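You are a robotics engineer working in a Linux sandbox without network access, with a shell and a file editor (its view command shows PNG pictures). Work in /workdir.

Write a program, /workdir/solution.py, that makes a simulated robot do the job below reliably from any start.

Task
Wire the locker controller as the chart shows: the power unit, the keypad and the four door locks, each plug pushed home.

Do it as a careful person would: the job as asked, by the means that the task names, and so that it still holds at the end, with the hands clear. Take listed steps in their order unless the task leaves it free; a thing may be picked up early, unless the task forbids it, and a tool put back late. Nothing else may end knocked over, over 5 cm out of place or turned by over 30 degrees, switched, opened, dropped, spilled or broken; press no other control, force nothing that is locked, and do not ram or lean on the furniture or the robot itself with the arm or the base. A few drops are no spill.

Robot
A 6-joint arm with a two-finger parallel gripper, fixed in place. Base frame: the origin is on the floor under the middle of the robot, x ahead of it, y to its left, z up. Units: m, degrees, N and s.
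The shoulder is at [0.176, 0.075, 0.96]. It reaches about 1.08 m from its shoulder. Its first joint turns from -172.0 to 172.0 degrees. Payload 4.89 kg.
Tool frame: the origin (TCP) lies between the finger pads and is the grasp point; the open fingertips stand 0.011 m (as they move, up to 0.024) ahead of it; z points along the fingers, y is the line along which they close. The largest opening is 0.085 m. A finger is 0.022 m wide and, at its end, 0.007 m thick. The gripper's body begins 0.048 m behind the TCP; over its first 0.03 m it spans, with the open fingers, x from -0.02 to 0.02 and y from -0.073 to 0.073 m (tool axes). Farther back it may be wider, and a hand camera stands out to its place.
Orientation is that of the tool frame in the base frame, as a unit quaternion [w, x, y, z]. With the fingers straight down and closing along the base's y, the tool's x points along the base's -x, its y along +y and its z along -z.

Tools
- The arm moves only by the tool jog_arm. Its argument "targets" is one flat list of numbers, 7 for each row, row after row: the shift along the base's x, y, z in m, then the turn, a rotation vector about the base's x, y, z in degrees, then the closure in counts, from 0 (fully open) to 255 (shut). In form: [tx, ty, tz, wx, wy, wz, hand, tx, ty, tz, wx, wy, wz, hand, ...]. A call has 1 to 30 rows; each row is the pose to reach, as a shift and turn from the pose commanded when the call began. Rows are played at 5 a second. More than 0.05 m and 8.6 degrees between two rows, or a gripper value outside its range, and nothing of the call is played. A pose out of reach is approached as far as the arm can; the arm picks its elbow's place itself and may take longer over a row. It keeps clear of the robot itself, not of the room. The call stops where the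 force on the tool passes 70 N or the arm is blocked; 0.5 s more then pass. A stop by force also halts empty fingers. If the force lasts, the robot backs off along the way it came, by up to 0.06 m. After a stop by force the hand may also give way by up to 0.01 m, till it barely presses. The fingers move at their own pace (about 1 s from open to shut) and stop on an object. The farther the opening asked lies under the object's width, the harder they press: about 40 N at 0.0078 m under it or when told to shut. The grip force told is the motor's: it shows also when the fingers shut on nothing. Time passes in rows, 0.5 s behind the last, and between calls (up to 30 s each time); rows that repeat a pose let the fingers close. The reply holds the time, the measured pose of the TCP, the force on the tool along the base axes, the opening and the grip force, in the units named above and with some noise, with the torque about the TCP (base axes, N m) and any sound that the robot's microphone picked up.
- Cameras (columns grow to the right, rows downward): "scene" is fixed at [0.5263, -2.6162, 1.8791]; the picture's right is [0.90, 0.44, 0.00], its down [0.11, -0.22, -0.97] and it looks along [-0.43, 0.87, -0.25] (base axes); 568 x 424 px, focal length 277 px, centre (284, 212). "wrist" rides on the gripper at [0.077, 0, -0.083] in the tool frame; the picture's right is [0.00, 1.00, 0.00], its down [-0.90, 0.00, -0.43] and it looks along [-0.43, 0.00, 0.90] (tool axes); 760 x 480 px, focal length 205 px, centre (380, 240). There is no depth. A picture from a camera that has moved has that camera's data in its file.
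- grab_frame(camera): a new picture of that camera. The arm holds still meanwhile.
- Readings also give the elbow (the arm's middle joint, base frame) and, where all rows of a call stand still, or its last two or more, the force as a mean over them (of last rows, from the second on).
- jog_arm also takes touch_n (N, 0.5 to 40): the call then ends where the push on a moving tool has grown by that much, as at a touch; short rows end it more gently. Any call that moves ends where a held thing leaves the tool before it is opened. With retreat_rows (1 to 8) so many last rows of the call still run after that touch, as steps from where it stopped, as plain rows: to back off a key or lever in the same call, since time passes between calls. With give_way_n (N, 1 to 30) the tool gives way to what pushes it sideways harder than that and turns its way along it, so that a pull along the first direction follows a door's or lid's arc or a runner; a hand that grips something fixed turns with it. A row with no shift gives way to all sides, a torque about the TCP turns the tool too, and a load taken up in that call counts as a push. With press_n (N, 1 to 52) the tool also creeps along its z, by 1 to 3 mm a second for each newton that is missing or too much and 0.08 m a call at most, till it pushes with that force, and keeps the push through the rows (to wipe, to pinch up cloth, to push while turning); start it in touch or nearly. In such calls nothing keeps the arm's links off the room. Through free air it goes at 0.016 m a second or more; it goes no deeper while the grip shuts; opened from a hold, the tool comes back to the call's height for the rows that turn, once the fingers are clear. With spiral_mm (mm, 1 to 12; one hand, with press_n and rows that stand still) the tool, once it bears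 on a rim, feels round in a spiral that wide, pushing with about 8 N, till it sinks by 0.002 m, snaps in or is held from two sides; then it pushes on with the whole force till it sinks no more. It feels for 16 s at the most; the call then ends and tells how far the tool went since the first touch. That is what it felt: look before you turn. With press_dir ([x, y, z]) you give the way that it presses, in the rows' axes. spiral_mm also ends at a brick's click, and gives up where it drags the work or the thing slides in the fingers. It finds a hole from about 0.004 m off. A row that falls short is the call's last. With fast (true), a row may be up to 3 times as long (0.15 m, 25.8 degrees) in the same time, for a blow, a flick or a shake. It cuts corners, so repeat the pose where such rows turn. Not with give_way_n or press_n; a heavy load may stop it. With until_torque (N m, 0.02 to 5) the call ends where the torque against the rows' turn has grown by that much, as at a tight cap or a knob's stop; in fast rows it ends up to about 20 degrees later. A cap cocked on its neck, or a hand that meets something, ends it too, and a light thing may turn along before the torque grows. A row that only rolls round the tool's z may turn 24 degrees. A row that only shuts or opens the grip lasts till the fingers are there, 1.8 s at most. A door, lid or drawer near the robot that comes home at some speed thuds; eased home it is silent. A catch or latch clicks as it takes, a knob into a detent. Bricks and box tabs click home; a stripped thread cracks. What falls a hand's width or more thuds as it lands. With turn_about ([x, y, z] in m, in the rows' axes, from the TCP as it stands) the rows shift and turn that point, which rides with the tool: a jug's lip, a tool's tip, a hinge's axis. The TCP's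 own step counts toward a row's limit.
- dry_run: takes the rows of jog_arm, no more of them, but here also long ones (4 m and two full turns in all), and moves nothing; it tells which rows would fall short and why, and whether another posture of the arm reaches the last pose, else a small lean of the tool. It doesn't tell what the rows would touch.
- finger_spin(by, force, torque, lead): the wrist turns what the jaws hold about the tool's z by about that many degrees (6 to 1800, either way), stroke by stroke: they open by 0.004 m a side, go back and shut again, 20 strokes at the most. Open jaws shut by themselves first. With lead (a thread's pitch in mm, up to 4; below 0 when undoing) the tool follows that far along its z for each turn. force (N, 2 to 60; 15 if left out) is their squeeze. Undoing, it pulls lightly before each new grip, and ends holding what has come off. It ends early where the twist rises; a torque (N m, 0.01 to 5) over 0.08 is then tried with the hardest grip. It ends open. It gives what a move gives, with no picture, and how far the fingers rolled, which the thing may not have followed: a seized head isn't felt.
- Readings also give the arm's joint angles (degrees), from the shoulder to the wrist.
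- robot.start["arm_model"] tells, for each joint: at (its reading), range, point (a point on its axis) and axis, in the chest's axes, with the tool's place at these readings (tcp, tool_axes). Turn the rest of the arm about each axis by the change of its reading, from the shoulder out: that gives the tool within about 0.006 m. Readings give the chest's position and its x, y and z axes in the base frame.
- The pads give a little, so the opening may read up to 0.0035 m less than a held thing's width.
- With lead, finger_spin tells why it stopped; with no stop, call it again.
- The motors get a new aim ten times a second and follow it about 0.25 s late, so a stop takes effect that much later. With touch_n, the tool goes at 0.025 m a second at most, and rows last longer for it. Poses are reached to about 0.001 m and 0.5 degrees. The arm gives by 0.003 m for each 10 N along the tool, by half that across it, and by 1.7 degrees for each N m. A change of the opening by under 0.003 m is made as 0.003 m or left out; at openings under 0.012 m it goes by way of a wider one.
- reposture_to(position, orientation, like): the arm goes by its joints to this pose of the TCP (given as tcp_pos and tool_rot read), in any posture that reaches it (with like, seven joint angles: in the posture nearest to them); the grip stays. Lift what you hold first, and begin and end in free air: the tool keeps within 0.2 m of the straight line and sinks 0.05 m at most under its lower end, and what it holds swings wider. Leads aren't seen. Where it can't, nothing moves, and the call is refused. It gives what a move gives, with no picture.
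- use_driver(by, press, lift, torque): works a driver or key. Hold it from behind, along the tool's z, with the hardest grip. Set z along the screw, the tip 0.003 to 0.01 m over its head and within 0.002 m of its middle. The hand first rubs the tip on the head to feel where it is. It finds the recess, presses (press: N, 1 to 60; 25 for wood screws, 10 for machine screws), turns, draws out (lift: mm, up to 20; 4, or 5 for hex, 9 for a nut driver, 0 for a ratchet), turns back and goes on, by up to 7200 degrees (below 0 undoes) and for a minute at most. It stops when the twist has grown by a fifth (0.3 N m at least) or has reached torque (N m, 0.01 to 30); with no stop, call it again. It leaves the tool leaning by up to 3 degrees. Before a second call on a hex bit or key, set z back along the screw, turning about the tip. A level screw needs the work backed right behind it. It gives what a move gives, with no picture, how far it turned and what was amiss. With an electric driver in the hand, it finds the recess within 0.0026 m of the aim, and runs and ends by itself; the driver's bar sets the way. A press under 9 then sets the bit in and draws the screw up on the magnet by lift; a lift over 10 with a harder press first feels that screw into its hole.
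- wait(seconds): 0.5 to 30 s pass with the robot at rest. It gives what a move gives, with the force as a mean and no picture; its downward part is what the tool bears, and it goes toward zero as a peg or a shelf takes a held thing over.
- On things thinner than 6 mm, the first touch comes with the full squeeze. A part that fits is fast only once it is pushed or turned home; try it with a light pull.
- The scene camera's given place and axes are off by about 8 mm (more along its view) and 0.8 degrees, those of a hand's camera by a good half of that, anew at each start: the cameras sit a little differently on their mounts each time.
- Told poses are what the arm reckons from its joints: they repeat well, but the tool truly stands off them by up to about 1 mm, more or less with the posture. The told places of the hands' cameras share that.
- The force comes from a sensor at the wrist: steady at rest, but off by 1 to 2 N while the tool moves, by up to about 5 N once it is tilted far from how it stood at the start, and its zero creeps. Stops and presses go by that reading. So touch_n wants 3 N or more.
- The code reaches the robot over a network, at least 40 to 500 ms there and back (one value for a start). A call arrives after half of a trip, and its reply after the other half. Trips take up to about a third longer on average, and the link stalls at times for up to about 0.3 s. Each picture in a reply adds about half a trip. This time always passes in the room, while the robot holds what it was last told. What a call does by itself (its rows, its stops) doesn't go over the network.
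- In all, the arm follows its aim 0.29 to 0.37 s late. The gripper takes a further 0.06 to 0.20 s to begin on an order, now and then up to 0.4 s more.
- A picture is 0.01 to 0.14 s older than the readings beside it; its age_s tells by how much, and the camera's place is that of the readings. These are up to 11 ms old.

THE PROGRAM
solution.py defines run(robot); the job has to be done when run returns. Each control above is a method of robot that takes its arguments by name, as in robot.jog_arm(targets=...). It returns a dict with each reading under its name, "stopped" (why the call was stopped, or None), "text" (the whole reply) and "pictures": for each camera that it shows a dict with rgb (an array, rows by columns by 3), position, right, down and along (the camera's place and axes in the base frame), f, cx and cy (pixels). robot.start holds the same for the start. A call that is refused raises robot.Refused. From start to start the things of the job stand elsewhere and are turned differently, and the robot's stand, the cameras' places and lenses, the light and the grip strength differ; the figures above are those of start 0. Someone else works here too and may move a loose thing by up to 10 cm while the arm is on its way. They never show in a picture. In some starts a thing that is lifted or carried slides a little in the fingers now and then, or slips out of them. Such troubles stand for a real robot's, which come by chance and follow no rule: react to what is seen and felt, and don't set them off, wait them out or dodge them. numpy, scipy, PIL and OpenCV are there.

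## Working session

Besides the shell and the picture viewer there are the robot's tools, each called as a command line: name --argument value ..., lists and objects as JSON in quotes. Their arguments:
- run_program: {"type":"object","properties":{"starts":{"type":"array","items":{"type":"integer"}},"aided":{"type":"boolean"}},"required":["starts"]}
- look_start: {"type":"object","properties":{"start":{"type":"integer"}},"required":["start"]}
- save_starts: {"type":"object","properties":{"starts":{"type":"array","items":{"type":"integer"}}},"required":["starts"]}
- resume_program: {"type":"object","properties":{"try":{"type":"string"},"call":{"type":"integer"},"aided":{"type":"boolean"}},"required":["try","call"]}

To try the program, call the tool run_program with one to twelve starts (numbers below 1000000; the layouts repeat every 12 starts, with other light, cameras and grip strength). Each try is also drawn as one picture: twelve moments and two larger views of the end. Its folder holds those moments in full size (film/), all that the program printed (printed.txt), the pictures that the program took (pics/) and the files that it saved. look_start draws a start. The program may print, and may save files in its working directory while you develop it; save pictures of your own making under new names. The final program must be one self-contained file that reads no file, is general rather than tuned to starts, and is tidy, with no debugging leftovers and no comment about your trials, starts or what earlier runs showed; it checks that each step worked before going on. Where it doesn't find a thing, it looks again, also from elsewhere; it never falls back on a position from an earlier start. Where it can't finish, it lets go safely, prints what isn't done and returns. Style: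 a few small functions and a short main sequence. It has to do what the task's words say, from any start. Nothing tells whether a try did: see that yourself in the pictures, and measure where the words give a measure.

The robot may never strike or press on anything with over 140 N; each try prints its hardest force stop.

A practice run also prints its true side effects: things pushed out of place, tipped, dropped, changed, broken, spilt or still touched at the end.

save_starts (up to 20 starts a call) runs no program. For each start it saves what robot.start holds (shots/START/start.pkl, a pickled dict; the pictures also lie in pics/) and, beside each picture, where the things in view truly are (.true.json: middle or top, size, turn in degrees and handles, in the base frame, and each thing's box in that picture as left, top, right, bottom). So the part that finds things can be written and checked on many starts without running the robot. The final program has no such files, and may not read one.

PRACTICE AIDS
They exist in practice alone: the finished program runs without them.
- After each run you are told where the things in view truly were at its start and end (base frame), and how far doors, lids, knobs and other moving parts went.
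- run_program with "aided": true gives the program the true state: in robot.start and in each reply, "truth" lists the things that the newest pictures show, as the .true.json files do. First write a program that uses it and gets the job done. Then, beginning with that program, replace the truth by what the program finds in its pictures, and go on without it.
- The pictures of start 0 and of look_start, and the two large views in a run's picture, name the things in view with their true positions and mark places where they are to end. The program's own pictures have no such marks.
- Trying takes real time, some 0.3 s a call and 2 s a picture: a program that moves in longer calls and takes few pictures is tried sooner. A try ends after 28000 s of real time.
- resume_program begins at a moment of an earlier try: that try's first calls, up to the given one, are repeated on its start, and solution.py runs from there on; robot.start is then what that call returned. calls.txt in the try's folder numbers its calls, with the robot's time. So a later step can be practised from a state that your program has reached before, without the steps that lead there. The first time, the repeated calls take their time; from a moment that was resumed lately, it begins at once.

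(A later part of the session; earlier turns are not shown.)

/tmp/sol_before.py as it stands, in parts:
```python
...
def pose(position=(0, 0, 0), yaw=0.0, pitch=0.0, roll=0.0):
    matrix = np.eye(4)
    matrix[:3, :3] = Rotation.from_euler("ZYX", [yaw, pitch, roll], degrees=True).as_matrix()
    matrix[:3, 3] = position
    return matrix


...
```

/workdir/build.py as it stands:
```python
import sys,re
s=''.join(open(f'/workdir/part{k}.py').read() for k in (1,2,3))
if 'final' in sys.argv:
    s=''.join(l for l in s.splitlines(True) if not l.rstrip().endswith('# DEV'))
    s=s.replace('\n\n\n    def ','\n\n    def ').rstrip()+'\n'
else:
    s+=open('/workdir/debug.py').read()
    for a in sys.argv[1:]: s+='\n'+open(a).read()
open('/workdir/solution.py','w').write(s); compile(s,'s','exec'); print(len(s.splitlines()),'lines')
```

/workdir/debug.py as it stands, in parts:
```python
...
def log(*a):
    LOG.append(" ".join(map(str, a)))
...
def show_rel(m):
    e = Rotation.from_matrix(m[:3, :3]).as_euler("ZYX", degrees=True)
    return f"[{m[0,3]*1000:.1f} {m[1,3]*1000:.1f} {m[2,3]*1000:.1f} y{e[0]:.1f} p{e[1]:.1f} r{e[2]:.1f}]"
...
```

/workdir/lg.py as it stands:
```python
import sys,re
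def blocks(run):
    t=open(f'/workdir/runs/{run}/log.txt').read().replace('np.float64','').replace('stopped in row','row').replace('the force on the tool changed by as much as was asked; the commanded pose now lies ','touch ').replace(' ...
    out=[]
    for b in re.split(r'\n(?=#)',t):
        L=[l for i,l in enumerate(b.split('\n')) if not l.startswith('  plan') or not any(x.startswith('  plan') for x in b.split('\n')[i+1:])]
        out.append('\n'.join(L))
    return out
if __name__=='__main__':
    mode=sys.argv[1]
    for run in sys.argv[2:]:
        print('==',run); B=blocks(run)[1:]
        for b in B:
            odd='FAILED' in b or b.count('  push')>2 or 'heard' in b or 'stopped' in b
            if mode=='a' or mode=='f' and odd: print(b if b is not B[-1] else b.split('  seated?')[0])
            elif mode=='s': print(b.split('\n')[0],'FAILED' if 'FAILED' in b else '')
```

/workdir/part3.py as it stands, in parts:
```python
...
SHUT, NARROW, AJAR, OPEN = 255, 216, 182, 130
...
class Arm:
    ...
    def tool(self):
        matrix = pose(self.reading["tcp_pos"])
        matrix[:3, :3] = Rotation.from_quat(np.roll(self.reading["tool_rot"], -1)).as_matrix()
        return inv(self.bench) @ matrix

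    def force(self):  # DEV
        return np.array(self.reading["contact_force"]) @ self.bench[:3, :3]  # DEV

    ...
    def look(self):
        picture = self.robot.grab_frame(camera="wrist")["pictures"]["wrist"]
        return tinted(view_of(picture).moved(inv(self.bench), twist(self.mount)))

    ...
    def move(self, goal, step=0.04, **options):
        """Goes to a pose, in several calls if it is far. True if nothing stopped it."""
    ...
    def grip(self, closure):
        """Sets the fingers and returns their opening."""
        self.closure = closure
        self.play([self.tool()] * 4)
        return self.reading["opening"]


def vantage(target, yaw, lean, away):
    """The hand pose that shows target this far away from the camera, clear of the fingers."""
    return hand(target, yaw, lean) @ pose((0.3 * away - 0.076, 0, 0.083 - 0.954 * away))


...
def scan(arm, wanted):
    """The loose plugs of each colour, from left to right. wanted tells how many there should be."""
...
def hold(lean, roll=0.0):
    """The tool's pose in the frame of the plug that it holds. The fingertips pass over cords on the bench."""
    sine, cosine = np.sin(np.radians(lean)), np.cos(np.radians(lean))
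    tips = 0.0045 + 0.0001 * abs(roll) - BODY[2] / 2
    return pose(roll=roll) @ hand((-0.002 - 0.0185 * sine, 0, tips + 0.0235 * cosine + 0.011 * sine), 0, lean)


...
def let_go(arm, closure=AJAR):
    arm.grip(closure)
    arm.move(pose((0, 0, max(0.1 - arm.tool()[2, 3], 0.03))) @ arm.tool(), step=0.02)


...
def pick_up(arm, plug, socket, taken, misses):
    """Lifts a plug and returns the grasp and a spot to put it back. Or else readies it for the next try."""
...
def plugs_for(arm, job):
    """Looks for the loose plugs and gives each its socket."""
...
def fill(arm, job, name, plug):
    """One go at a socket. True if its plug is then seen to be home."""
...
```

```bash
cd /workdir && python3 lg.py a 045_start200 | cut -c1-210 | sed -n 1,110p
```

```text
== 045_start200
# upset keypad False
  look ['white(-115,-418,-103d s0.94)'] ['white(-114,-418,-104d s1.02)']
  both white(-115,-419,-104d s0.91) [-114.5 -418.7 0.0 y-103.5] 0.0 truth [-0.0 0.1 0.5 y1 t90]
  plan [ 0. 10.  0.]
  take [0.0 -0.3 -0.2 y0.0 p-0.4 r-0.0]
  width 0.0159 [0.6 1.3 0.8]
  lifted 0.0159
  roll over -1.0
  ok True None [-139.6 -205.1 82.1 y90.3 p10.4 r179.9]
# upset power unit False
  look ['black(-61,503,93d s0.85)'] ['black(-61,503,93d s0.78)']
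  both black(-61,503,93d s0.73) [-60.9 503.1 0.0 y93.1] 0.0 truth [-0.7 -0.8 0.5 y-0 t90]
  plan [ 0. 10.  0.]
  take [0.1 -0.1 -0.0 y0.2 p0.2 r0.0]
  width 0.0159 [0.3 0.3 0.7]
  lifted 0.0159
  roll over 1.0
  ok True None [-139.7 204.2 82.0 y-89.8 p9.9 r179.9]
# POWER black(-96,-184,-87d s0.79) call 116 of 12
  look ['black(-96,-183,-86d s0.73)'] ['black(-96,-183,-86d s0.63)']
  both black(-96,-184,-86d s0.53) [-95.8 -183.6 0.0 y-86.0] 0.0 truth [0.5 0.7 0.5 y0 t90]
  plan [ 0. 10.  0.]
   stopped: row 13: the force on the tool changed by as much as was asked; the commanded pose now lie [0.2 0.8 0.9] {'touch_n': 8} call 123
  take [-2.3 0.4 -10.4 y-0.2 p0.1 r0.3]
  width 0.0 [0.2 0.8 0.9]
  drag black False call 127
  FAILED
# POWER black(-96,-184,-87d s0.83) call 133 of 12
  look ['black(-96,-183,-86d s0.76)'] ['black(-96,-183,-86d s0.55)']
  both black(-96,-184,-86d s0.52) [-95.8 -183.5 0.0 y-85.8] 0.0 truth [0.6 0.7 0.5 y-0 t90]
  plan [ 0. 10.  0.]
   stopped: row 13: the force on the tool changed by as much as was asked; the commanded pose now lie [0.7 1.  1.7] {'touch_n': 8} call 140
  take [-1.8 0.9 -10.4 y-0.5 p0.1 r-0.1]
  width 0.0 [0.7 1.  1.7]
  drag black False call 144
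  FAILED
# POWER black(-96,-184,-87d s0.86) call 150 of 12
  look ['black(-96,-184,-86d s0.74)'] ['black(-96,-183,-87d s0.51)']
  both black(-96,-183,-86d s0.51) [-95.8 -183.4 0.0 y-86.2] 0.0 truth [0.8 0.7 0.5 y0 t90]
  plan [ 0. 10.  0.]
  drag black False call 157
  FAILED
# POWER black(-96,-184,-87d s0.86) call 163 of 12
  look ['black(-96,-183,-87d s0.74)'] ['black(-96,-183,-86d s0.52)']
  both black(-96,-184,-86d s0.51) [-95.8 -183.8 0.0 y-86.3] 0.0 truth [0.4 0.7 0.5 y0 t90]
  plan [ 0. 10.  0.]
   stopped: row 14: the force on the tool changed by as much as was asked; the commanded pose now lie [0.4 0.7 2.3] {'touch_n': 8} call 170
  take [-1.8 0.6 -10.8 y-0.0 p-0.0 r-0.1]
  width 0.0 [0.4 0.7 2.3]
  drag black False call 174
  FAILED
# KEYS white(-103,183,87d s0.95) call 180 of 12
  look ['white(-103,184,88d s1.02)'] ['white(-103,184,88d s1.07)']
  both white(-103,184,88d s0.89) [-102.9 184.2 0.0 y87.9] 0.0 truth [-0.8 -0.3 0.5 y0 t90]
  plan [ 0. 10.  0.]
   stopped: row 14: the force on the tool changed by as much as was asked; the commanded pose now lie [ 1.1 -0.   2.8] {'touch_n': 8} call 187
  take [-1.6 -0.8 -10.6 y0.1 p-0.2 r0.1]
  width 0.0 [ 1.1 -0.   2.8]
  drag white [-200.8 131.1 3.0 y20.2] call 191
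   stopped: row 12: the force on the tool changed by as much as was asked; the commanded pose now lie [ 1.1 -0.6  2.5] {'touch_n': 8} call 193
  take [-0.0 0.3 -14.2 y0.1 p-0.0 r0.1]
   stopped: row 12: the force on the tool changed by as much as was asked; the commanded pose now lie [-0.3  0.4  2. ] {'touch_n': 8} call 195
  take [-0.2 -0.8 -13.7 y0.0 p-0.2 r-0.3]
  FAILED
# KEYS white(-103,183,88d s0.96) call 203 of 12
  look ['white(-103,184,88d s1.02)'] ['white(-103,184,88d s1.09)']
  both white(-103,183,88d s0.89) [-103.1 183.4 0.0 y87.8] 0.0 truth [-0.0 -0.5 0.5 y0 t90]
  plan [ 0. 10.  0.]
   stopped: row 13: the force on the tool changed by as much as was asked; the commanded pose now lie [-0.2 -0.2  1.8] {'touch_n': 8} call 210
  take [-1.2 -0.9 -10.5 y0.2 p0.0 r-0.0]
  width 0.0 [-0.2 -0.2  1.8]
  drag white [-200.0 131.0 3.0 y-3.9] call 214
   stopped: row 12: the force on the tool changed by as much as was asked; the commanded pose now lie [-0.1  0.4  1.9] {'touch_n': 8} call 216
  take [-0.3 -0.0 -14.3 y0.2 p0.0 r-0.1]
   stopped: row 12: the force on the tool changed by as much as was asked; the commanded pose now lie [-0.2  0.4  2.9] {'touch_n': 8} call 218
  take [0.0 -0.7 -13.7 y-0.3 p0.1 r0.4]
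  FAILED
# KEYS white(-103,183,87d s0.98) call 226 of 12
  look ['white(-103,184,88d s1.01)'] ['white(-103,184,87d s1.07)']
  both white(-103,184,88d s0.89) [-103.1 184.0 0.0 y87.8] 0.0 truth [-0.6 -0.5 0.5 y0 t90]
  plan [ 0. 10.  0.]
  drag white [-201.0 130.7 3.0 y0.0] call 233
   stopped: row 12: the force on the tool changed by as much as was asked; the commanded pose now lie [0.7 0.7 1.3] {'touch_n': 8} call 235
  take [-0.0 0.2 -13.9 y-0.2 p0.2 r0.3]
   stopped: row 12: the force on the tool changed by as much as was asked; the commanded pose now lie [1.2 0.2 1.4] {'touch_n': 8} call 237
  take [0.2 -0.4 -13.5 y0.3 p0.2 r-0.2]
  FAILED
# KEYS white(-103,183,87d s0.96) call 245 of 12
  look ['white(-103,184,88d s1.05)'] ['white(-103,184,88d s1.06)']
  both white(-103,184,88d s0.90) [-103.0 183.8 0.0 y87.9] 0.0 truth [-0.4 -0.4 0.5 y0 t90]
  plan [ 0. 10.  0.]
   stopped: row 14: the force on the tool changed by as much as was asked; the commanded pose now lie [0.6 0.9 2. ] {'touch_n': 8} call 252
  take [-2.0 -0.3 -10.4 y0.0 p0.0 r-0.0]
  width 0.0 [0.6 0.9 2. ]
  drag white [-200.8 130.6 3.0 y-6.0] call 256
   stopped: row 12: the force on the tool changed by as much as was asked; the commanded pose now lie [-0.1  0.2  2.3] {'touch_n': 8} call 258
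  take [0.0 0.2 -14.1 y0.2 p0.2 r-0.2]
   stopped: row 11: the force on the tool changed by as much as was asked; the commanded pose now lie [0.2 0.5 1.5] {'touch_n': 8} call 260
  take [0.0 -0.0 -13.8 y-0.1 p0.1 r0.2]
  FAILED
# keypad white(-119,-182,-109d s1.08) call 268 of 12
  look ['white(-119,-185,-113d s0.91)'] ['white(-120,-185,-110d s0.89)']
  both white(-119,-182,-110d s0.89) [-119.4 -181.8 2.0 y-109.6 p8.1 r0.0] 0.0 truth [0.3 0.9 0.4 y1 t82]
  plan [ 0. 10.  0.]
   stopped: row 15: the force on the tool changed by as much as was asked; the commanded pose now lie [-0.9  0.5  2. ] {'touch_n': 8} call 275
  take [0.3 0.3 -7.0 y-0.1 p0.2 r-0.1]
  width 0.0 [-0.9  0.5  2. ]
  drag white False call 279
  FAILED
```

```bash
cd /workdir && cat wshots.py mshots.py debug.py mkctx.py ctx.py x7.py | cut -c1-260
```

```text
import pickle,sys,cv2,numpy as np
T=[]
for run in sys.argv[1:]:
  R=pickle.load(open(f'runs/{run}/rec.pkl','rb'))
  for s in R['shots']:
    if s['where']=='overview':
        im=cv2.imdecode(s['pic']['rgb'],1)[...,::-1]
        im=np.ascontiguousarray(cv2.resize(cv2.rotate(im,cv2.ROTATE_180)[215:435,110:630],None,fx=1.15,fy=1.15,interpolation=cv2.INTER_CUBIC))
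        cv2.putText(im,run[:3]+' '+str(s['call']),(4,245),0,0.7,(0,0,255),2); T.append(im)
n=3 if len(T)>4 or len(T)==3 else 2
while len(T)%n: T.append(T[0]*0)
cv2.imwrite('pics/m.png',np.vstack([np.hstack(T[i:i+n]) for i in range(0,len(T),n)]))
import pickle,sys,cv2,numpy as np
R=pickle.load(open(f'runs/{sys.argv[1]}/rec.pkl','rb'))
T=[]
for s in R['shots']:
    if s['where'] in sys.argv[2].split(','):
        im=cv2.imdecode(s['pic']['rgb'],1)[...,::-1]
        im=np.ascontiguousarray(cv2.resize(cv2.rotate(im,cv2.ROTATE_180)[190:370,260:500],None,fx=1.6,fy=1.6,interpolation=cv2.INTER_CUBIC))
        cv2.putText(im,str(s['call']),(4,22),0,0.7,(0,0,255),2); T.append(im)
n=int(sys.argv[3]) if len(sys.argv)>3 else 4
while len(T)%n: T.append(T[0]*0)
cv2.imwrite('pics/m.png',np.vstack([np.hstack(T[i:i+n]) for i in range(0,len(T),n)]))


import pickle
LOG = []
def log(*a):
    LOG.append(" ".join(map(str, a)))
def show(p):
    return f"{p.colour}({p.pose[0,3]*1000:.0f},{p.pose[1,3]*1000:.0f},{heading(p.pose[:,0]):.0f}d s{p.score:.2f})"
def show_rel(m):
    e = Rotation.from_matrix(m[:3, :3]).as_euler("ZYX", degrees=True)
    return f"[{m[0,3]*1000:.1f} {m[1,3]*1000:.1f} {m[2,3]*1000:.1f} y{e[0]:.1f} p{e[1]:.1f} r{e[2]:.1f}]"
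def odd_text(arm):
    skip = ("clock", "tcp_pos", "tool_rot", "contact_force", "mean force", "torque", "opening", "finger_force", "joint", "elbow", "chest")
    return " | ".join(l for l in arm.reading["text"].split("\n") if not l.startswith(skip))
def true_rel(arm, plug):
    T = [t for t in arm.robot.truth if t["name"] == plug.colour + " plug"]
    if not T: return "-"
    m = inv(arm.bench @ plug.pose)
    t = min(T, key=lambda t: norm(apply(m, t["centre"])))
    e = apply(m, t["centre"]) * 1000 - ({"black": -1, "white": -1.5}.get(plug.colour, 0.5) + 1, 0, 0)
    return f"[{e[0]:.1f} {e[1]:.1f} {e[2]:.1f} y{(t['yaw'] + 90 - heading((arm.bench @ plug.pose)[:, 0]) + 180) % 360 - 180:.0f} t{t.get('tilt', 0)}]"
class Recorder:
    def __init__(s, robot):
        s.r, s.start, s.Refused, s.truth, s.shots, s.last, s.info, s.n = robot, robot.start, robot.Refused, [], [], robot.start, {}, 0
    def jog_arm(s, **k):
        s.n += 1; s.last = s.r.jog_arm(**k)
        if "heard" in s.last["text"] and "heard: snap\n" not in s.last["text"] + "\n": log("   heard", s.last["text"].partition("heard:")[2][:60].split("\n")[0], "call", s.n)
        return s.last
    def wait(s, **k):
        s.n += 1; s.last = s.r.wait(**k); return s.last
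    def grab_frame(s, **k):
        s.n += 1; r = s.r.grab_frame(**k); s.truth = r.get("truth", [])
        import sys
        pic = dict(r["pictures"]["wrist"]); pic["rgb"] = cv2.imencode(".png", pic["rgb"])[1]
        s.shots.append(dict(call=s.n, where=sys._getframe(2).f_code.co_name, line=len(LOG), pic=pic, truth=s.truth,
                            reading={k: v for k, v in s.last.items() if k not in ("pictures", "truth", "arm_model")}))
        return r
    def note(s, **k): s.info.update(k)
    def save(s): open("log.txt", "w").write("\n".join(LOG) + "\n"); print("failures", sum("FAILED" in l for l in LOG)); pickle.dump(dict(s.info, shots=s.shots, log=LOG), open("rec.pkl", "wb"))
import pickle,numpy as np,sys
R=pickle.load(open(f'runs/{sys.argv[1]}/rec.pkl','rb'))
open('ctx.py','w').write(f"BENCH=np.array({R['bench'].tolist()})\nMOUNT=np.array({R['mount'].tolist()})\nSOCK={{k:np.array(v) for k,v in {({k:v.tolist() for k,v in R['sockets'].items()})}.items()}}\n")
BENCH=np.array([[0.707847102022266, -0.7063656844430368, 0.0, 0.8052908095841779], [0.7063656844430368, 0.707847102022266, 0.0, 0.23975541182905263], [0.0, 0.0, 1.0, 0.7395118904662508], [0.0, 0.0, 0.0, 1.0]])
MOUNT=np.array([-0.003283171553070244, -0.0034383281666336787, 0.0007160845350645962, -0.0033203343263796363, 0.0034303761584124318, -0.0019495435419348238])
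SOCK={k:np.array(v) for k,v in {'power unit': [0.0, 0.38983563725324716, 0.032], 'lock 1': [0.0, 0.2749020472519675, 0.032], 'lock 2': [0.0, 0.1853430911279584, 0.032], 'POWER': [0.0, 0.09995296623960731, 0.032], 'A': [0.0, 0.059892011485930007, 0.032], 'B': [
def turn_lead(arm, other, socket, grasp):
    side = np.sign(socket[1] - other[1])
    way = pose((-0.14, np.clip(other[1], -0.25, 0.25) - 0.04 * side, 0), 90 * side)
    for along, height, roll in ((0, 0.37, 80), (0.25, 0.16, 80), (0.36, 0.06, 70)):
        arm.move(way @ pose((along, 0, height), roll=-side * roll) @ hold(10), touch_n=12)
        log("  at", show_rel(arm.tool() @ inv(grasp)), arm.force().round(1))
    arm.grip(OPEN)
    arm.move(way @ pose((0.39, 0, 0.06)) @ hold(10))
    let_go(arm, OPEN)

def overview(arm):
    arm.move(vantage((-0.06, -0.3, 0), 0, 0, 0.28))
    arm.look()

def run(robot):
    robot = Recorder(robot)
    arm = Arm(robot); arm.bench, arm.mount = BENCH, MOUNT
    try:
        robot.note(bench=arm.bench, mount=arm.mount, sockets=SOCK)
        plug = scan(arm, {"white": 2})["white"][-1]
        held = pick_up(arm, plug, SOCK["keypad"], [], 1)
        turn_lead(arm, SOCK["KEYS"], SOCK["keypad"], held[0])
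        overview(arm)
        home = 0
        for name, k in (("KEYS", 0), ("keypad", -1)):
            plug = scan(arm, {"white": 2 - home})["white"][k]
            held = pick_up(arm, plug, SOCK[name], [], 1)
            if held: home = deliver(arm, "white", SOCK[name], None, 0, *held)
            overview(arm)
    finally:
        robot.save()
```

```bash
cd /workdir && python3 wshots.py 045_start200 045_start201 045_start207 045_start209 && ls runs/045_start200 runs/045_start200/film | head -30
```

```text
runs/045_start200:
calls.txt
film
film.png
log.txt
pics
printed.txt
rec.pkl
solution.py

runs/045_start200/film:
00_0s.png
01_83s.png
02_178s.png
03_383s.png
04_735s.png
05_1016s.png
06_1387s.png
07_1710s.png
08_2342s.png
09_3193s.png
10_3544s.png
11_3960s.png
```

View /workdir/pics/m.png

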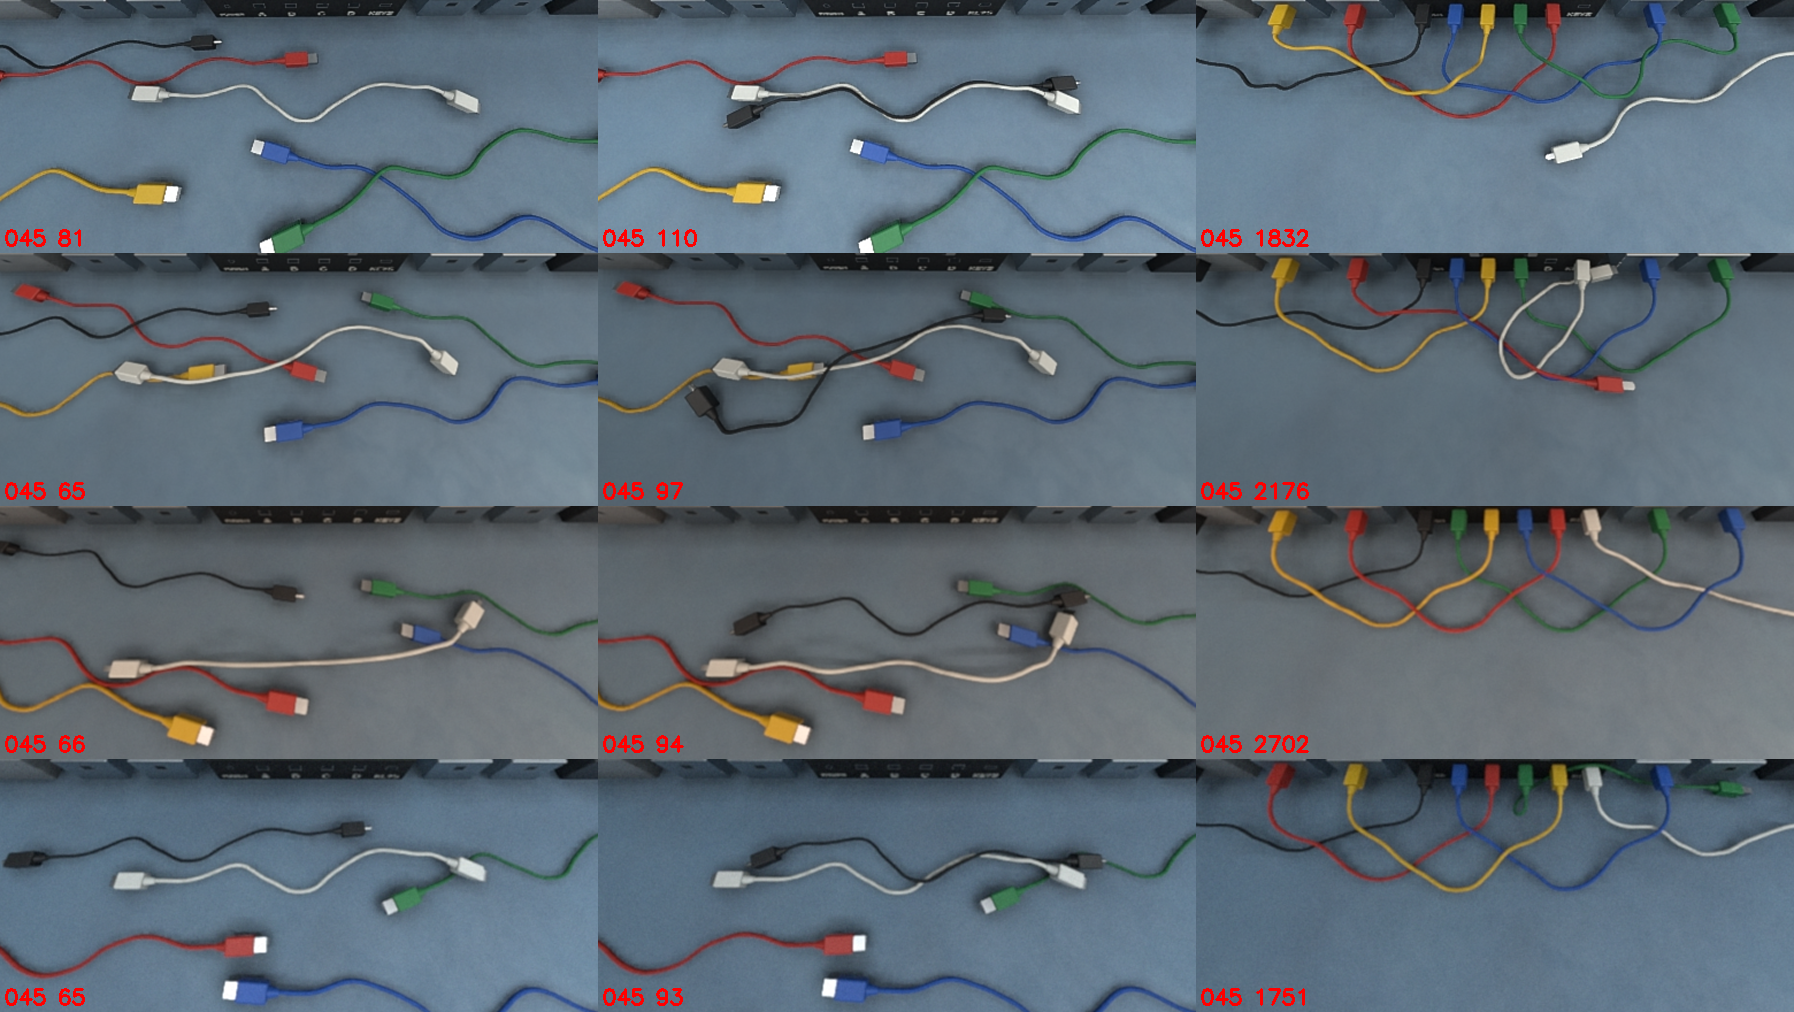

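```bash
cd /workdir && for r in 038_start207 039_start207 040_start73107 041_start73107 042_start73107 043_start73107; do echo "=== $r"; awk '/def save\(s\)/{f=1;next} f' runs/$r/solution.py | head -40 | cut -c1-170; grep -E "both|at \[|snap" runs/$r/log.txt | cut -c1-150 | head -14; done
```

```text
=== 038_start207

BENCH=np.array([[0.707162060119682, -0.7070514979315773, 0.0, 0.8055843138189666], [0.7070514979315774, 0.707162060119682, 0.0, 0.24006404067961254], [0.0, 0.0, 1.0, 0.74
MOUNT=np.array([0.000685713487707318, 0.0006392309012303807, -0.0017210052265762517, 0.0074631346037504, 0.0002347004466726557, 0.0029695976217503656])
SOCK={k:np.array(v) for k,v in {'power unit': [0.0, 0.38993296682678386, 0.032], 'lock 1': [0.0, 0.27505384593891274, 0.032], 'lock 2': [0.0, 0.18544103489347022, 0.032],

def roll_over(arm, colour, place, travel):
    arm.move(vantage((np.clip(place[0], -0.14, -0.08), place[1], 0), 0, 0, 0.24))
    cord = free_cord(arm.look(), colour, place)
    log("  roll", colour, cord is not None and show_rel(cord), "call", arm.robot.n)
    if cord is None:
        return
    yaw = heading(cord[:, 0]) % 180 - 90
    tool = hand(cord[:3, 3] * (1, 1, 0) + (0, 0, 0.0252), yaw)
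    arm.closure = SHUT
    arm.move(pose((0, 0, 0.02)) @ tool)
    arm.move(tool, step=0.001, touch_n=5)
    log("  down", show_rel(inv(tool) @ arm.tool()), arm.force().round(1))
    arm.move(arm.tool() @ pose((0, 0, 0.0015)))
    log("  pressed", show_rel(inv(tool) @ arm.tool()), arm.force().round(1))
    arm.move(arm.tool() @ pose((travel, 0, 0.0015)), step=0.001)
    log("  rolled", show_rel(inv(tool) @ arm.tool()), arm.force().round(1))
    arm.shift((0, 0, 0.05))

def run(robot):
    robot = Recorder(robot)
    arm = Arm(robot); arm.bench, arm.mount = BENCH, MOUNT
    try:
        robot.note(bench=arm.bench, mount=arm.mount, sockets=SOCK)
        loose = scan(arm, dict.fromkeys(TINTS, 2))
        for colour, k, travel, name in (("green", 0, 0.008, "A"), ("red", 1, 0.010, "D"), ("blue", 0, 0.012, "C")):
            plug = loose[colour][k]
            log("#", colour, travel)
            for _ in range(2):
                roll_over(arm, colour, plug.pose[:3, 3], travel)
                arm.closure = AJAR
                arm.move(pose((0, 0, 0.06)) @ plug.pose @ hold(10))
                arm.look()
    finally:
        robot.save()
=== 039_start207

BENCH=np.array([[0.707162060119682, -0.7070514979315773, 0.0, 0.8055843138189666], [0.7070514979315774, 0.707162060119682, 0.0, 0.24006404067961254], [0.0, 0.0, 1.0, 0.74
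MOUNT=np.array([0.000685713487707318, 0.0006392309012303807, -0.0017210052265762517, 0.0074631346037504, 0.0002347004466726557, 0.0029695976217503656])
SOCK={k:np.array(v) for k,v in {'power unit': [0.0, 0.38993296682678386, 0.032], 'lock 1': [0.0, 0.27505384593891274, 0.032], 'lock 2': [0.0, 0.18544103489347022, 0.032],

def roll_over(arm, colour, place, angle, height):
    arm.move(vantage((np.clip(place[0], -0.14, -0.08), place[1], 0), 0, 0, 0.24))
    cord = free_cord(arm.look(), colour, place)
    log("  roll", colour, cord is not None and show_rel(cord), "call", arm.robot.n)
    if cord is None:
        return
    pinch = hand((0, 0, 0.0222))
    if 0.0005 < take(arm, cord @ pinch) < 0.007:
        side = np.sign(cord[1, 0])
        raised = pose((min(cord[0, 3], -0.14), cord[1, 3], height), 90 * side)
        arm.move(raised @ pinch, touch_n=10)
        arm.move(raised @ pose(roll=-side * angle) @ pinch, touch_n=12)
        log("  rolled", show_rel(arm.tool()), arm.force().round(1), arm.reading["opening"])
        arm.look()
        arm.grip(AJAR)
        arm.move(raised @ pinch)
    let_go(arm)

def run(robot):
    robot = Recorder(robot)
    arm = Arm(robot); arm.bench, arm.mount = BENCH, MOUNT
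    try:
        robot.note(bench=arm.bench, mount=arm.mount, sockets=SOCK)
        for colour, k, angle, height in (("blue", 0, 55, 0.04), ("yellow", 1, 65, 0.06), ("red", 1, 75, 0.08)):
            log("#", colour, angle)
            for n in range(4):
                plug = scan(arm, {colour: 2})[colour][k]
                arm.closure = AJAR
                arm.move(pose((0, 0, 0.06)) @ plug.pose @ hold(10))
                arm.look()
                if n < 3: roll_over(arm, colour, plug.pose[:3, 3], angle, height)
    finally:
        robot.save()
=== 040_start73107

ROLL = 50
def straighten2(arm, other, socket, grasp, roll):
    side = np.sign(socket[1] - other[1])
    way = pose((-0.04, other[1], 0.04), 110 * side)
    if arm.move(way @ pose((0.28, 0, 0)) @ grasp, touch_n=10):
        arm.move(way @ pose((0.40, 0, 0), roll=-side * roll) @ grasp, step=0.004, touch_n=8)
    log("  rolled", show_rel(arm.tool() @ inv(grasp)), round(clearance(arm.tool(), []), 4), arm.force().round(1))
    arm.shift((0, 0, 0.012 - clearance(arm.tool(), [])), touch_n=8)
    log("  low", show_rel(arm.tool() @ inv(grasp)), round(clearance(arm.tool(), []), 4), arm.force().round(1))
    arm.grip(AJAR)
    arm.shift((-0.02, 0, 0.01))
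    let_go(arm)

def overview(arm):
    arm.move(vantage((-0.04, -0.3, 0), 0, 0, 0.26))
    arm.look()

def run(robot):
    robot = Recorder(robot)
    arm = Arm(robot)
    try:
        arm.bench = find_bench(arm); SOCK = measure_sockets(arm)
        robot.note(bench=arm.bench, mount=arm.mount, sockets=SOCK)
        overview(arm)
        plug = scan(arm, {"white": 2})["white"][-1]
        held = pick_up(arm, plug, SOCK["KEYS"], [], 1)
        straighten2(arm, SOCK["KEYS"], SOCK["keypad"], held[0], ROLL)
        overview(arm)
        for name, k in (("KEYS", 0), ("keypad", -1)):
            plug = scan(arm, {"white": 2 + k})["white"][k]
            held = pick_up(arm, plug, SOCK[name], [], 1)
            if held: deliver(arm, "white", SOCK[name], None, 0, *held)
            overview(arm)
    finally:
        robot.save()
  both white(-32,-373,-37d s0.81) [-32.0 -372.7 0.0 y-37.3 p0.0 r0.0] 0.0 truth [0.7 0.6 1.0 y9 t90]
  both white(-72,-122,76d s0.86) [-72.5 -121.6 0.0 y76.1 p0.0 r0.0] 0.0 truth [0.3 -1.2 1.0 y18 t90]
  put down at [-78.0 -141.6 7.5 y76.1 p0.0 r0.0]
  both white(-168,-388,-53d s0.75) [-167.8 -387.7 0.0 y-52.7 p0.0 r0.0] 0.0 truth [0.1 0.1 1.0 y-9 t90]
  put down at [-174.0 -334.0 7.5 y-52.7 p0.0 r0.0]
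=== 041_start73107

BENCH=np.array([[0.707847102022266, -0.7063656844430368, 0.0, 0.8052908095841779], [0.7063656844430368, 0.707847102022266, 0.0, 0.23975541182905263], [0.0, 0.0, 1.0, 0.73
MOUNT=np.array([-0.003283171553070244, -0.0034383281666336787, 0.0007160845350645962, -0.0033203343263796363, 0.0034303761584124318, -0.0019495435419348238])
SOCK={k:np.array(v) for k,v in {'power unit': [0.0, 0.38983563725324716, 0.032], 'lock 1': [0.0, 0.2749020472519675, 0.032], 'lock 2': [0.0, 0.1853430911279584, 0.032], '

def roll_over(arm, colour, place, angle, height):
    arm.move(vantage((np.clip(place[0], -0.14, -0.08), place[1], 0), 0, 0, 0.24))
    cord = free_cord(arm.look(), colour, place)
    log("  roll", colour, cord is not None and show_rel(cord), "call", arm.robot.n)
    if cord is None:
        return
    pinch = hand((0, 0, 0.0222))
    if 0.0005 < take(arm, cord @ pinch) < 0.007:
        side = np.sign(cord[1, 0])
        raised = pose((min(cord[0, 3], -0.14), cord[1, 3], height), 90 * side)
        arm.move(raised @ pinch, touch_n=10)
        arm.move(raised @ pose(roll=-side * angle) @ pinch, touch_n=12)
        log("  rolled", show_rel(arm.tool()), arm.force().round(1), arm.reading["opening"])
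        arm.grip(AJAR)
        arm.move(raised @ pinch)
    log("  opening", arm.reading["opening"])
    let_go(arm)

def overview(arm):
    arm.move(vantage((-0.06, -0.3, 0), 0, 0, 0.28))
    arm.look()

def run(robot):
    robot = Recorder(robot)
    arm = Arm(robot); arm.bench, arm.mount = BENCH, MOUNT
    try:
        robot.note(bench=arm.bench, mount=arm.mount, sockets=SOCK)
        overview(arm)
        plug = scan(arm, {"white": 2})["white"][-1]
        roll_over(arm, "white", apply(plug.pose, (-0.04, 0, 0)), 85, 0.1)
        overview(arm)
        for name, k in (("KEYS", 0), ("keypad", -1)):
            plug = scan(arm, {"white": 2 + k})["white"][k]
            held = pick_up(arm, plug, SOCK[name], [], 1)
            if held: deliver(arm, "white", SOCK[name], None, 0, *held)
  both white(-69,-77,52d s0.83) [-68.7 -76.7 0.0 y51.7 p0.0 r0.0] 0.0 truth [0.4 -1.1 1.0 y-5 t90]
  both white(-144,-393,-67d s0.42) [-144.4 -392.8 0.0 y-67.0 p0.0 r0.0] 0.0 truth [0.8 0.4 3.0 y1 t90]
  put down at [-120.0 -322.0 7.5 y-67.0 p0.0 r0.0]
=== 042_start73107

BENCH=np.array([[0.707847102022266, -0.7063656844430368, 0.0, 0.8052908095841779], [0.7063656844430368, 0.707847102022266, 0.0, 0.23975541182905263], [0.0, 0.0, 1.0, 0.73
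MOUNT=np.array([-0.003283171553070244, -0.0034383281666336787, 0.0007160845350645962, -0.0033203343263796363, 0.0034303761584124318, -0.0019495435419348238])
SOCK={k:np.array(v) for k,v in {'power unit': [0.0, 0.38983563725324716, 0.032], 'lock 1': [0.0, 0.2749020472519675, 0.032], 'lock 2': [0.0, 0.1853430911279584, 0.032], '

def turn_lead(arm, other, socket, grasp):
    side = np.sign(socket[1] - other[1])
    y = np.clip(other[1], -0.25, 0.25)
    arm.move(pose((-0.08, y, 0.37)) @ grasp, touch_n=10)
    arm.look()
    arm.move(pose((-0.12, y + 0.26 * side, 0.1)) @ grasp, touch_n=10)
    way = pose((-0.13, y, 0.02), 90 * side)
    arm.move(way @ pose((0.39, 0, 0)) @ grasp, touch_n=8)
    let_go(arm, OPEN)

def overview(arm):
    arm.move(vantage((-0.06, -0.3, 0), 0, 0, 0.28))
    arm.look()

def run(robot):
    robot = Recorder(robot)
    arm = Arm(robot); arm.bench, arm.mount = BENCH, MOUNT
    try:
        robot.note(bench=arm.bench, mount=arm.mount, sockets=SOCK)
        plug = scan(arm, {"white": 2})["white"][-1]
        held = pick_up(arm, plug, SOCK["keypad"], [], 1)
        turn_lead(arm, SOCK["KEYS"], SOCK["keypad"], held[0])
        overview(arm)
        for name, k in (("KEYS", 0), ("keypad", -1)):
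            plug = scan(arm, {"white": 2 + k})["white"][k]
            held = pick_up(arm, plug, SOCK[name], [], 1)
            if held: deliver(arm, "white", SOCK[name], None, 0, *held)
            overview(arm)
    finally:
        robot.save()
  both white(-32,-373,-37d s0.76) [-31.8 -372.9 0.0 y-37.2 p0.0 r0.0] 0.0 truth [0.4 0.7 1.0 y9 t90]
  both white(-160,-121,89d s0.85) [-160.3 -121.1 0.0 y89.4 p0.0 r0.0] 0.0 truth [0.2 -0.6 1.0 y107 t90]
  both white(-160,-122,89d s0.76) [-160.5 -121.6 0.0 y88.8 p0.0 r0.0] 0.0 truth [0.7 -0.8 1.0 y22 t90]
=== 043_start73107

BENCH=np.array([[0.707847102022266, -0.7063656844430368, 0.0, 0.8052908095841779], [0.7063656844430368, 0.707847102022266, 0.0, 0.23975541182905263], [0.0, 0.0, 1.0, 0.73
MOUNT=np.array([-0.003283171553070244, -0.0034383281666336787, 0.0007160845350645962, -0.0033203343263796363, 0.0034303761584124318, -0.0019495435419348238])
SOCK={k:np.array(v) for k,v in {'power unit': [0.0, 0.38983563725324716, 0.032], 'lock 1': [0.0, 0.2749020472519675, 0.032], 'lock 2': [0.0, 0.1853430911279584, 0.032], '

def turn_lead(arm, other, socket, grasp):
    side = np.sign(socket[1] - other[1])
    way = pose((-0.08, np.clip(other[1], -0.25, 0.25), 0), 90 * side)
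    for along, height, roll in ((0, 0.37, 80), (0.25, 0.16, 80), (0.36, 0.02, 0)):
        arm.move(way @ pose((along, 0, height), roll=-side * roll) @ grasp, touch_n=12)
        log("  at", show_rel(arm.tool() @ inv(grasp)), arm.force().round(1))
    let_go(arm, OPEN)

def overview(arm):
    arm.move(vantage((-0.06, -0.3, 0), 0, 0, 0.28))
    arm.look()

def run(robot):
    robot = Recorder(robot)
    arm = Arm(robot); arm.bench, arm.mount = BENCH, MOUNT
    try:
        robot.note(bench=arm.bench, mount=arm.mount, sockets=SOCK)
        plug = scan(arm, {"white": 2})["white"][-1]
        held = pick_up(arm, plug, SOCK["keypad"], [], 1)
        turn_lead(arm, SOCK["KEYS"], SOCK["keypad"], held[0])
        overview(arm)
        home = 0
        for name, k in (("KEYS", 0), ("keypad", -1)):
            plug = scan(arm, {"white": 2 - home})["white"][k]
            held = pick_up(arm, plug, SOCK[name], [], 1)
            if held: home = deliver(arm, "white", SOCK[name], None, 0, *held)
            overview(arm)
    finally:
        robot.save()
  both white(-32,-373,-37d s0.75) [-31.8 -372.6 0.0 y-37.3 p0.0 r0.0] 0.0 truth [0.6 0.5 1.0 y9 t90]
  at [-79.8 -99.7 369.6 y-90.0 p0.0 r79.9] [-0.5 -0.6  2.6]
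  at [-80.6 -350.6 159.9 y-90.0 p0.0 r79.9] [-0.4  0.1  3.3]
  at [-79.4 -459.8 19.5 y-90.0 p-0.1 r-0.1] [-0.1  0.1 -1. ]
  both white(-102,-89,90d s0.84) [-102.4 -88.7 0.0 y90.1 p0.0 r0.0] 0.0 truth [0.3 -0.6 1.0 y89 t89]
  both white(-79,-451,-101d s0.81) [-79.4 -450.5 0.8 y-101.2 p3.1 r0.0] 0.0 truth [-0.8 0.4 1.2 y-90 t86]
  put down at [-120.0 -380.0 7.5 y-101.2 p0.0 r0.0]
```

```bash
cd /workdir && python3 lg.py a 045_start200 | cut -c1-190 | grep -A32 "call 1013 " | head -70;  python3 lg.py a 045_start207 | cut -c1-190 | grep -A24 "call 746 "
```

```text
# KEYS white(-167,-192,69d s0.82) call 1013 of 1
  look ['white(-163,-185,76d s0.46)'] ['white(-168,-186,59d s0.54)']
  both white(-168,-187,59d s0.39) [-167.9 -187.3 3.6 y58.9 p-5.4 r-0.0] 0.0 truth [1.5 -0.4 3.8 y0 t62]
  plan [ 0. 10.  0.]
  take [-0.0 0.0 -0.0 y0.3 p0.0 r-0.1]
  width 0.0159 [-0.4 -0.5  0.4]
  lifted 0.0159
  standoff 0 0.0159 truth [2.1 -1.1 3.8 y1 t57] [  0.559 -15.277]
  push [-6.8 -0.4 -1.0 y0.1 p0.5 r-0.1] [-3.3 -0.8 -0.8]  22
  push [-6.6 -0.1 -0.3 y-0.1 p0.9 r-0.3] [-2.4  0.4 -0.3]  22
  push [-6.8 0.3 -0.7 y0.0 p0.5 r0.2] [-2.5 -0.4  0.1]  22
  push [-6.7 -0.4 -0.7 y-0.2 p0.4 r0.2] [-1.8  0.1 -0.2]  22
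  push [-6.8 -0.0 -1.2 y0.0 p0.6 r0.0] [-3.5 -0.4 -0.3]  22
  push [-6.6 -0.1 -0.1 y-0.1 p0.8 r0.3] [-2.1 -0.4 -0.3]  22
  push [-6.7 1.3 0.2 y0.0 p1.0 r-0.2] [-1.8  0.1 -0.5]  22
  straighten 0.0159
   stopped: row 8: touch [ 2.2 -4.9  0.2] {'touch_n': 3.5} call 1066
  FAILED
# KEYS white(-169,-73,87d s1.03) call 1075 of 1
  look ['white(-168,-71,88d s1.12)'] ['white(-168,-71,87d s1.02)']
  both white(-168,-72,87d s0.84) [-168.4 -71.7 0.0 y87.2] 0.0 truth [-0.9 0.8 2.5 y1 t90]
  plan [ 0. 10.  0.]
  take [-0.1 0.3 0.0 y-0.1 p-0.3 r-0.2]
  width 0.0153 [-0.1  0.   0.1]
  lifted 0.0147
  standoff 0 0.0153 truth [-0.3 -0.2 2.4 y-139 t91] [  0.561 -15.133]
  push [-8.2 0.2 -0.4 y0.1 p0.5 r0.3] [-1.3 -0.5 -0.2]  22
  push [-8.3 0.3 0.7 y0.1 p0.2 r0.3] [-1.3  0.2  0.8]  22
  push [-8.6 1.3 -0.4 y0.2 p0.6 r0.4] [-3.1  3.1  0. ]  22
  push [-8.2 0.5 -0.3 y0.2 p0.1 r-0.2] [-1.4  0.7  1. ]  22
  push [-8.4 0.3 -0.8 y0.3 p0.6 r0.0] [-1.8  0.4  0.2]  22
  push [-8.2 0.4 -0.5 y0.3 p0.3 r-0.1] [-0.6 -0.4 -0.2]  22
  push [-8.4 0.8 -0.3 y-0.1 p0.5 r-0.0] [-1.1 -0.8 -0.5]  22
# keypad white(-158,-426,-93d s0.82) call 746 of 1
  look ['white(-156,-426,-94d s0.78)'] ['white(-157,-427,-94d s0.68)']
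  both white(-157,-425,-95d s0.79) [-157.0 -424.6 0.0 y-94.5] 0.01 truth [0.6 0.1 2.1 y-179 t90]
  plan [ 2.1 46.   0. ]
  take [1.0 -0.2 0.6 y0.3 p-0.3 r-0.2]
  width 0.0147 [ 0.1 -0.  -0.3]
  lifted 0.0147
  standoff 0 0.0152 truth [0.2 -0.3 1.1 y-98 t89] [  0.784 -64.128]
  push [-8.9 -0.3 -0.4 y0.1 p-0.1 r0.2] [-1.5  0.8 -0.5]  22
  push [-8.9 -1.3 -0.2 y-0.3 p0.4 r0.2] [-0.8 -2.1 -0.2]  22
  push [-8.9 0.8 -0.9 y0.2 p0.1 r0.0] [-2.1  2.8 -1.1]  22
  push [-8.9 -1.4 -0.0 y0.1 p0.1 r0.0] [-2.  -0.1 -1.1]  22
  push [-9.0 -1.2 -0.3 y-0.1 p0.6 r0.3] [-1.3 -0.1 -0.6]  22
  push [-8.9 0.3 -0.3 y0.0 p0.3 r0.0] [-2.6  0.9 -0.3]  22
  push [-8.8 -0.3 -0.9 y-0.2 p0.4 r-0.1] [-1.4  0.7 -1. ]  22
  straighten 0.0147
   stopped: row 11: the force on the tool changed by as much as was asked; the commanded pose now lie [ 1.2  2.1 -0.2] {'touch_n': 3.5} call 796
  FAILED
# keypad white(-157,-427,-92d s0.90) call 806 of 1
  look ['white(-155,-427,-92d s0.83)'] ['white(-156,-428,-93d s0.65)', 'white(-306,-587,72d s0.49)']
  both white(-156,-426,-93d s0.83) [-156.0 -425.8 0.0 y-92.9] 0.0 truth [0.9 0.6 1.1 y-179 t90]
  plan [ 2.1 46.   0. ]
  take [0.2 0.2 0.1 y-0.1 p-0.2 r0.1]
  width 0.0152 [-0.1 -0.2  0.3]
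  lifted 0.0152
```

```bash
cd /workdir && cp part3.py part3_v10.py && cat > x9.py <<'EOF'
def flip(arm, anchor, side, roll):
    way = pose((-0.04, anchor[1], 0.06), 110 * side)
    grasp = pose(roll=-side * roll) @ hold(10)
    if arm.move(way @ pose((0.28, 0, 0)) @ grasp, touch_n=12):
        arm.move(way @ pose((0.42, 0, 0)) @ grasp, step=0.002, touch_n=3.5)
    log("  flip at", show_rel(inv(way) @ arm.tool() @ inv(grasp)), arm.force().round(1))
    arm.grip(OPEN)
    arm.move(arm.tool() @ inv(grasp) @ pose((0.04, 0, 0)) @ hold(10))

def overview(arm, y):
    arm.move(vantage((-0.06, y, 0), 0, 0, 0.30))
    arm.look()

def wire(arm, job):
    lock = "lock 1"
    for name, anchored in ((lock, False), ("keypad", True)):
        other = job.partner[name]
        if anchored:
            log("# seat", other)
            if fill(arm, job, other, plugs_for(arm, job)[other]): job.seated.add(other)
        side = np.sign(job.sockets[name][1] - job.sockets[other][1])
        for k in range(5):
            colour = job.leads[name]
            found = scan(arm, {colour: 1 if other in job.seated else 2})[colour]
            if not found: break
            log("# flip", name, k, other in job.seated)
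            held = pick_up(arm, found[0 if side > 0 else -1], job.sockets[name], [], 1)
            if held:
                flip(arm, job.sockets[other], side, 75)
                let_go(arm, OPEN)
            overview(arm, 0.25 * side)
EOF
python3 build.py x9.py; grep -h "  lifted" runs/03[56]_*/log.txt | sort | uniq -c; grep -h "  standoff" runs/03[56]_*/log.txt | awk '{print $3}' | sort | uniq -c
```

```text
1089 linesgrep: runs/03[56]_*/log.txt: No such file or directory
grep: runs/03[56]_*/log.txt: No such file or directory
```

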